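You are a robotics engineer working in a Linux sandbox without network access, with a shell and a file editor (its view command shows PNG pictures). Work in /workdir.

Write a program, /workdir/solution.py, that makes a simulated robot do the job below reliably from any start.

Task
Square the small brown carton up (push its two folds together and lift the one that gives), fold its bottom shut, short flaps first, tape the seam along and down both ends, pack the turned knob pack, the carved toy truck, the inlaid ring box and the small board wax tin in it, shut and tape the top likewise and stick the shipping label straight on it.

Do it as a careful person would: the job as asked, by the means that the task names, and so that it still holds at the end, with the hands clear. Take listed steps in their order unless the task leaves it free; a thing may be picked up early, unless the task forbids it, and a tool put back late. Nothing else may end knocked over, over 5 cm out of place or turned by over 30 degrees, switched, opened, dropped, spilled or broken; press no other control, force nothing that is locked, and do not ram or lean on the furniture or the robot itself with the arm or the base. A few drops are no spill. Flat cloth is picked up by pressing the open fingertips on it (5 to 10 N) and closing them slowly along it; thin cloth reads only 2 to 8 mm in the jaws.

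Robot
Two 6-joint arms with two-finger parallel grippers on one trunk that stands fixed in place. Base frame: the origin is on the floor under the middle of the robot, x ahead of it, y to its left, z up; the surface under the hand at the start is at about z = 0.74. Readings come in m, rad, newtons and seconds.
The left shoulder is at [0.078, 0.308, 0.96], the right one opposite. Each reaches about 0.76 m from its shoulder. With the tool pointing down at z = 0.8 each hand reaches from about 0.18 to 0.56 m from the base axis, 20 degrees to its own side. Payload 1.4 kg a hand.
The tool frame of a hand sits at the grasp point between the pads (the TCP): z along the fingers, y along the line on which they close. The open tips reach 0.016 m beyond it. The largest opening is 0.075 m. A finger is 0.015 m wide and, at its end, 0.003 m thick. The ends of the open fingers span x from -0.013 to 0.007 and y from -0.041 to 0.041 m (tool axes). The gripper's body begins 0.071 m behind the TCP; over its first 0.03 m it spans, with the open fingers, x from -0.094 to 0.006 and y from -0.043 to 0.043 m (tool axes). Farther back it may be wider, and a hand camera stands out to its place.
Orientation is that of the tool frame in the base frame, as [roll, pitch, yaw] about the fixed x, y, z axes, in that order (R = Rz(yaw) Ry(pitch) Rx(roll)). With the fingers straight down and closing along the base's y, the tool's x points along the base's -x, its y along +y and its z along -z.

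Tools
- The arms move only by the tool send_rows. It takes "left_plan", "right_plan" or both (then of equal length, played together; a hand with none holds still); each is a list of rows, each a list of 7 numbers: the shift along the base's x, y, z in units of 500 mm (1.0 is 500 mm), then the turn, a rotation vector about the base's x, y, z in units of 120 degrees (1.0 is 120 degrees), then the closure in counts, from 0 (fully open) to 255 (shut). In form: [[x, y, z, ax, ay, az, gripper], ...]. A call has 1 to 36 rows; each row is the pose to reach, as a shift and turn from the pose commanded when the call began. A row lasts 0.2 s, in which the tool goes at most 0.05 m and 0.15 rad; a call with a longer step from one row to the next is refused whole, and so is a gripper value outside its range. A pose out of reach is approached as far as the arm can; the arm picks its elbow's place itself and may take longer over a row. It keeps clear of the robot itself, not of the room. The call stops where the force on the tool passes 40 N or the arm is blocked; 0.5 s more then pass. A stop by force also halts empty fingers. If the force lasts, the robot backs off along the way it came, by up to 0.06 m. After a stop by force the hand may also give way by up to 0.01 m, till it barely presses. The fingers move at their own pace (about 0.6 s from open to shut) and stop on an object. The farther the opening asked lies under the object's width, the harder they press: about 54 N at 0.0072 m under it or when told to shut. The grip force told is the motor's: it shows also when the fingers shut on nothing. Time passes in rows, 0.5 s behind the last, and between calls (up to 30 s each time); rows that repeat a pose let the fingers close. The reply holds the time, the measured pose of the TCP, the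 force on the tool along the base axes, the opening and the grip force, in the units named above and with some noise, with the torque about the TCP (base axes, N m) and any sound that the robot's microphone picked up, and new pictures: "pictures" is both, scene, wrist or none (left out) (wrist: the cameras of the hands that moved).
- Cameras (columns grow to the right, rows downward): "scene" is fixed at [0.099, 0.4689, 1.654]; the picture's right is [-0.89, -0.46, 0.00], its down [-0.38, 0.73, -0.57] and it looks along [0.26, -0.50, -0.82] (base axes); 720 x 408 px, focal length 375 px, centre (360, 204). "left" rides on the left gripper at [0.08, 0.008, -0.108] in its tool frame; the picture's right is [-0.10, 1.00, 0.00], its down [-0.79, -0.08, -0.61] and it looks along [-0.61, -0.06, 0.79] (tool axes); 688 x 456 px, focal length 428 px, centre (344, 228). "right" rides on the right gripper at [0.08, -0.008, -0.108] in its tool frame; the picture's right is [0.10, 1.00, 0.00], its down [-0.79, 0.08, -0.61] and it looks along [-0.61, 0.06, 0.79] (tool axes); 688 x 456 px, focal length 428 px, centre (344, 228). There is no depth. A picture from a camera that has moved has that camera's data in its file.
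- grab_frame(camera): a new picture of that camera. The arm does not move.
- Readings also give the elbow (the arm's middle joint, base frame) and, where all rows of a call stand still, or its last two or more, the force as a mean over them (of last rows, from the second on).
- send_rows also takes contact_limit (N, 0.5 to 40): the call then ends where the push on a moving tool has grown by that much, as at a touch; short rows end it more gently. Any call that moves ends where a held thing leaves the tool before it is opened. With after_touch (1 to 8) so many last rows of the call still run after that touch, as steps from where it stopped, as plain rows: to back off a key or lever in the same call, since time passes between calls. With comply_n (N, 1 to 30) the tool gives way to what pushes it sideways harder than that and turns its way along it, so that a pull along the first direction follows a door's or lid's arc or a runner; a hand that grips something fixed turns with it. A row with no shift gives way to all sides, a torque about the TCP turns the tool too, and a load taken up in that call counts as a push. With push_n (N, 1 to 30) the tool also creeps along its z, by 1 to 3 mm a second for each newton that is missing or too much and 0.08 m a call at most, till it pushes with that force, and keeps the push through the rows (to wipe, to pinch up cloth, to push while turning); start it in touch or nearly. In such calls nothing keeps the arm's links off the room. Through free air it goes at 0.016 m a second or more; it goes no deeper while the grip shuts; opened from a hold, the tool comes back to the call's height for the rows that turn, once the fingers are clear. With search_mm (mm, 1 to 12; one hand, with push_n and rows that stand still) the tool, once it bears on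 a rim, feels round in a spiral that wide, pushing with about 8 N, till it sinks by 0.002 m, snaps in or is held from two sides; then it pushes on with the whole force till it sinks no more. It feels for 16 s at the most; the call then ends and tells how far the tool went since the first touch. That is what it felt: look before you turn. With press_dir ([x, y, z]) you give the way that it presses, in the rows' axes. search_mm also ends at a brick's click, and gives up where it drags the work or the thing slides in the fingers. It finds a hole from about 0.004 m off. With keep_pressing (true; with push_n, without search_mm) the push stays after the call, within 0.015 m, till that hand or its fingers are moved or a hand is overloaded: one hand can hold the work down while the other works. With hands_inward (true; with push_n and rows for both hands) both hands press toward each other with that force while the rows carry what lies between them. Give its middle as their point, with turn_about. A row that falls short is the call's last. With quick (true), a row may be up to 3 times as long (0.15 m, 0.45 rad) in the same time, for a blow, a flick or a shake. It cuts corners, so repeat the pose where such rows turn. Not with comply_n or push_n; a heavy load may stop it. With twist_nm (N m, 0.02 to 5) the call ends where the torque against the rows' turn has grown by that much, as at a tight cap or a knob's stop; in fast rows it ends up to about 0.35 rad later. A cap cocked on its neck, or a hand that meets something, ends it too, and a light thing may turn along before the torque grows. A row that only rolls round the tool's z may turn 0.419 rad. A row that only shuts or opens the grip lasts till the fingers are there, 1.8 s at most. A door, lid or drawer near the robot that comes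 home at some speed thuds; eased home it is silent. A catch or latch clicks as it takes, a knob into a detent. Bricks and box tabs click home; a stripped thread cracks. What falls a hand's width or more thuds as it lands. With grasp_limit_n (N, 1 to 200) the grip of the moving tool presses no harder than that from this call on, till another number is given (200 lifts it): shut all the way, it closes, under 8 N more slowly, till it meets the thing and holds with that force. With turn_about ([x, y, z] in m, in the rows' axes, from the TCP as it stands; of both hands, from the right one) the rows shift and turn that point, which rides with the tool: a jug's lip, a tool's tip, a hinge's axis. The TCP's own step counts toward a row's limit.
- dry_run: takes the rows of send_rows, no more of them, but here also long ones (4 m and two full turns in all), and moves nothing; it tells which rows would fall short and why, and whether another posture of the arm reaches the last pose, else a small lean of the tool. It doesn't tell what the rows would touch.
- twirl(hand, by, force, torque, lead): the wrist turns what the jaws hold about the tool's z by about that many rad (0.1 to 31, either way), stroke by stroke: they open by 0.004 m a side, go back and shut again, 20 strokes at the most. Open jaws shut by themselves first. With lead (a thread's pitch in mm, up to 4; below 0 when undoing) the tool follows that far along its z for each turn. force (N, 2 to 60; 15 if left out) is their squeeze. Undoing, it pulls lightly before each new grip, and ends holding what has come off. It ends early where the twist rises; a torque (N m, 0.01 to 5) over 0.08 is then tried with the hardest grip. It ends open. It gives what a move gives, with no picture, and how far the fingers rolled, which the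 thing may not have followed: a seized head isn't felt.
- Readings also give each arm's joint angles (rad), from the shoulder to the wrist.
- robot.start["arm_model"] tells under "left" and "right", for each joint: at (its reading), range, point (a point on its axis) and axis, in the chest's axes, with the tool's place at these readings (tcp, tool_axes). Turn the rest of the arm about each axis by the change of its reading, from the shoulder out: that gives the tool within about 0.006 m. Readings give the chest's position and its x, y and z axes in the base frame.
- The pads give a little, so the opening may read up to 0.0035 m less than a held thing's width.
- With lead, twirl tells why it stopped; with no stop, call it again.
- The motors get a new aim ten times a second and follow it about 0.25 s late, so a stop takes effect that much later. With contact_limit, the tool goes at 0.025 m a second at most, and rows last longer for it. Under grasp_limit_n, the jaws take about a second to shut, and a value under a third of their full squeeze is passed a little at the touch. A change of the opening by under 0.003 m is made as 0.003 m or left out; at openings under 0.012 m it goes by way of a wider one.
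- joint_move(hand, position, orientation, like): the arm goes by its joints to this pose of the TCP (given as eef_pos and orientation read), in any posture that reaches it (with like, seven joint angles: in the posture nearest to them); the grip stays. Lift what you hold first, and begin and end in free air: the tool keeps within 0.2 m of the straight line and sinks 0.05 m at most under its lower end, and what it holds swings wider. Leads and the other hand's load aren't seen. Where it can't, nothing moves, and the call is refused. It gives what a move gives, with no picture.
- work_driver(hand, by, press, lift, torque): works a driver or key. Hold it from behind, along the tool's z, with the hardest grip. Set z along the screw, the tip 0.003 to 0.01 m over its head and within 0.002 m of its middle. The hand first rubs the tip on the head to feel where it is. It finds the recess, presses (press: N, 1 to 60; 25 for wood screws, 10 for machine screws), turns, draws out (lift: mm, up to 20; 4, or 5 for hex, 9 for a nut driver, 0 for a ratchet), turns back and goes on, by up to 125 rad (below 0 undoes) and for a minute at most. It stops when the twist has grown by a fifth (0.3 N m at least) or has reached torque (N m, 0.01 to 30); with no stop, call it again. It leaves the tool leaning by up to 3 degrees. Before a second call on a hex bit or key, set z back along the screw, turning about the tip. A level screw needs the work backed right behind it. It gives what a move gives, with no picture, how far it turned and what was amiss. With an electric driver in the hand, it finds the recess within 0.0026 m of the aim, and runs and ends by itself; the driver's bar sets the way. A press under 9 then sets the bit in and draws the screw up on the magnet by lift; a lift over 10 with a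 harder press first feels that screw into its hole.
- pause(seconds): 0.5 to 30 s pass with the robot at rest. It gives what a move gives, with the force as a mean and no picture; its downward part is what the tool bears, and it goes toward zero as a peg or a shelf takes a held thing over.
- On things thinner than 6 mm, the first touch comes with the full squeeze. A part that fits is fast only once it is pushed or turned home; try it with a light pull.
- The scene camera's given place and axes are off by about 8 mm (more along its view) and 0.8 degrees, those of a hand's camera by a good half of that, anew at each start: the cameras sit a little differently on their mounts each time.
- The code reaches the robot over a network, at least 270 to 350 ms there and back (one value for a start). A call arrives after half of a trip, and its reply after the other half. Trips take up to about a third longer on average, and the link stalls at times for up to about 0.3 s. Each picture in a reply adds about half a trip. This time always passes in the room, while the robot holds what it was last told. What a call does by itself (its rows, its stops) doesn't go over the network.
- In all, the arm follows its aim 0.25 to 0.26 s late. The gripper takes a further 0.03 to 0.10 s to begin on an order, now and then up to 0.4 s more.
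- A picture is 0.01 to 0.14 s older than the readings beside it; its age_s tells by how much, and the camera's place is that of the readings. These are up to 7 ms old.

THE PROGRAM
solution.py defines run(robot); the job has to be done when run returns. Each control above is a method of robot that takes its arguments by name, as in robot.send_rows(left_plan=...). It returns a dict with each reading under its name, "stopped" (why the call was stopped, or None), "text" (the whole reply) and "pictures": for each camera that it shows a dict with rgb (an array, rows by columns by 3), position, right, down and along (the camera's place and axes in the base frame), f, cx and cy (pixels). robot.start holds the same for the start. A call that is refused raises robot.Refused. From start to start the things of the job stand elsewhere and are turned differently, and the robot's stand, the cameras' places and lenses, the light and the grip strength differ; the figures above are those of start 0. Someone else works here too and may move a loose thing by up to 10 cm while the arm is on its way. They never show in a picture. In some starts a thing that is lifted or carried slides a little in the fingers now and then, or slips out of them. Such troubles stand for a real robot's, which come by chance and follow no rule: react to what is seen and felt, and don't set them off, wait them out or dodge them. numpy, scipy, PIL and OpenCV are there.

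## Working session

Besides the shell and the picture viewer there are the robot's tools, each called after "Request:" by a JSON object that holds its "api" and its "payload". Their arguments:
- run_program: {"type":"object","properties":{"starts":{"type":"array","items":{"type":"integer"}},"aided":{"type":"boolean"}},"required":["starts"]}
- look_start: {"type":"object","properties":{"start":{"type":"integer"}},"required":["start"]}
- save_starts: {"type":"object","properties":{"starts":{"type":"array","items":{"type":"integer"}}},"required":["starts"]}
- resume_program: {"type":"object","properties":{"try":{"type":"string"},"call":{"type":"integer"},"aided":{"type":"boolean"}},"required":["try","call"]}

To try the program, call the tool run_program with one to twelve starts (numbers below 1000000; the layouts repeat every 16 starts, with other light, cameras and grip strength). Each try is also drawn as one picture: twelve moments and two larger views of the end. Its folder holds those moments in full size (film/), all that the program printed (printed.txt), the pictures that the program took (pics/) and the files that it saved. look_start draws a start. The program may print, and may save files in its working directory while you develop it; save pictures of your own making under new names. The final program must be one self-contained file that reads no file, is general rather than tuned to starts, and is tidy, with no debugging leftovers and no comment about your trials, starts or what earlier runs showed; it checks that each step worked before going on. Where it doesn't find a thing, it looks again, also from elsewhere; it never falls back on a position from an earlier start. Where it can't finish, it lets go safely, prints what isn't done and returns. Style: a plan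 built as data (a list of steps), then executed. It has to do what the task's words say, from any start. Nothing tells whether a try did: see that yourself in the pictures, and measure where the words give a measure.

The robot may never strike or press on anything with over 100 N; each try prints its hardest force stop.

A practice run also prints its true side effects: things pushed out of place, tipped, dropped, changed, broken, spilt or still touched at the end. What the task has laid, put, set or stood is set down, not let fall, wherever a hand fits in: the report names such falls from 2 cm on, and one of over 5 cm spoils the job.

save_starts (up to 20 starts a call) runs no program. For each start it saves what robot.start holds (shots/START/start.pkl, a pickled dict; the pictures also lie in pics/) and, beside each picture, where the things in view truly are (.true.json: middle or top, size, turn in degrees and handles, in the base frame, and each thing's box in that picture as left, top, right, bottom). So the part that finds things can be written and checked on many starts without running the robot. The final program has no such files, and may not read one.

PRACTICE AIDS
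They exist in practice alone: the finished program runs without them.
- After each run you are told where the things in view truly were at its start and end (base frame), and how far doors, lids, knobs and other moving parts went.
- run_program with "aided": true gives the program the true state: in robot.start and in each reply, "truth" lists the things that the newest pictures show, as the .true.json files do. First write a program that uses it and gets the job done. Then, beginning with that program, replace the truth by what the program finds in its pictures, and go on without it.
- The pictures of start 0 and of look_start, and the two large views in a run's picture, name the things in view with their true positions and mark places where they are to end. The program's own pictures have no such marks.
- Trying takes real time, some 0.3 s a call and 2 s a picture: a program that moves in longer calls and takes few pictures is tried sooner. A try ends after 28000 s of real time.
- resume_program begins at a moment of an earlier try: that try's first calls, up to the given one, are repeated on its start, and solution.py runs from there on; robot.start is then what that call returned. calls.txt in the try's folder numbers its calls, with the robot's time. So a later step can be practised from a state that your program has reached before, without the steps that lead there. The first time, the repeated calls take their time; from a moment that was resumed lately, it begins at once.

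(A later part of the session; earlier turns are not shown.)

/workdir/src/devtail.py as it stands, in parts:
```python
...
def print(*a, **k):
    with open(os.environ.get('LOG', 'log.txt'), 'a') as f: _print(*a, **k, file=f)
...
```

```bash
cd /workdir && cp bak/solution_2220.py solution.py && cmp solution.py runs/107_start211/solution.py && echo "restored = file of run 107"; timeout 20 python3 - <<'E'
import glob,os,cv2,numpy as np
for st in (226,233,239):
    fs=sorted(glob.glob(f'runs/111_start{st}/pics/*.png'),key=lambda f:int(os.path.basename(f).split('_')[0]))
    s=''.join(f[:-4].split('_')[-1][0] for f in fs); n=[int(os.path.basename(f).split('_')[0]) for f in fs]
    print(st,'strips',sum(n[k]-n[k-1]>36 and s[k-1]=='r' and s[k:k+5]=='llrrs' for k in range(1,len(s))))
ims=[cv2.resize(cv2.imread(sorted(glob.glob(f'runs/{r}/film/*'))[-1])[60:330,200:660],(368,216)) for r in ['111_start226','111_start233','111_start239']+[f'108_start{s}' for s in (213,214,215,218,219,220,221,222,223)]]
cv2.imwrite('pics/a.png',np.vstack([np.hstack(ims[k:k+4]) for k in (0,4,8)]))
E
```

```text
restored = file of run 107
226 strips 4
233 strips 6
239 strips 4
```

View /workdir/pics/a.png

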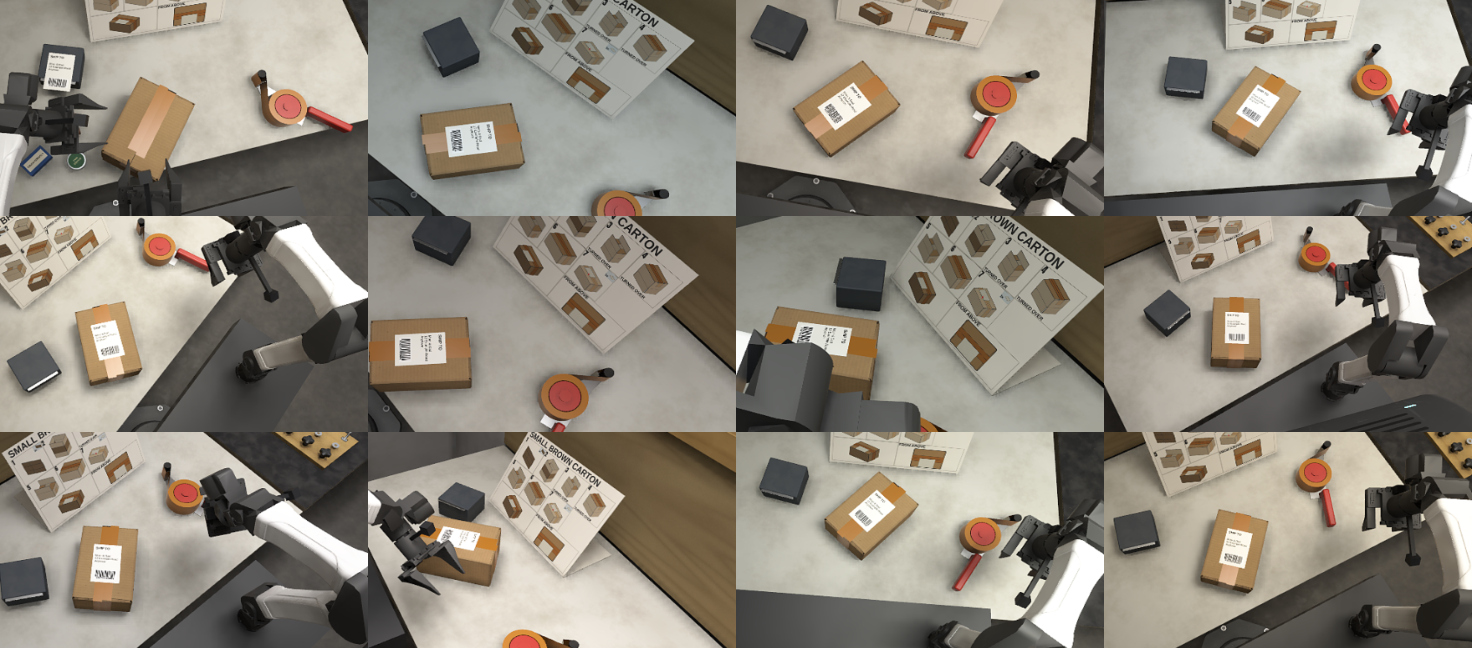

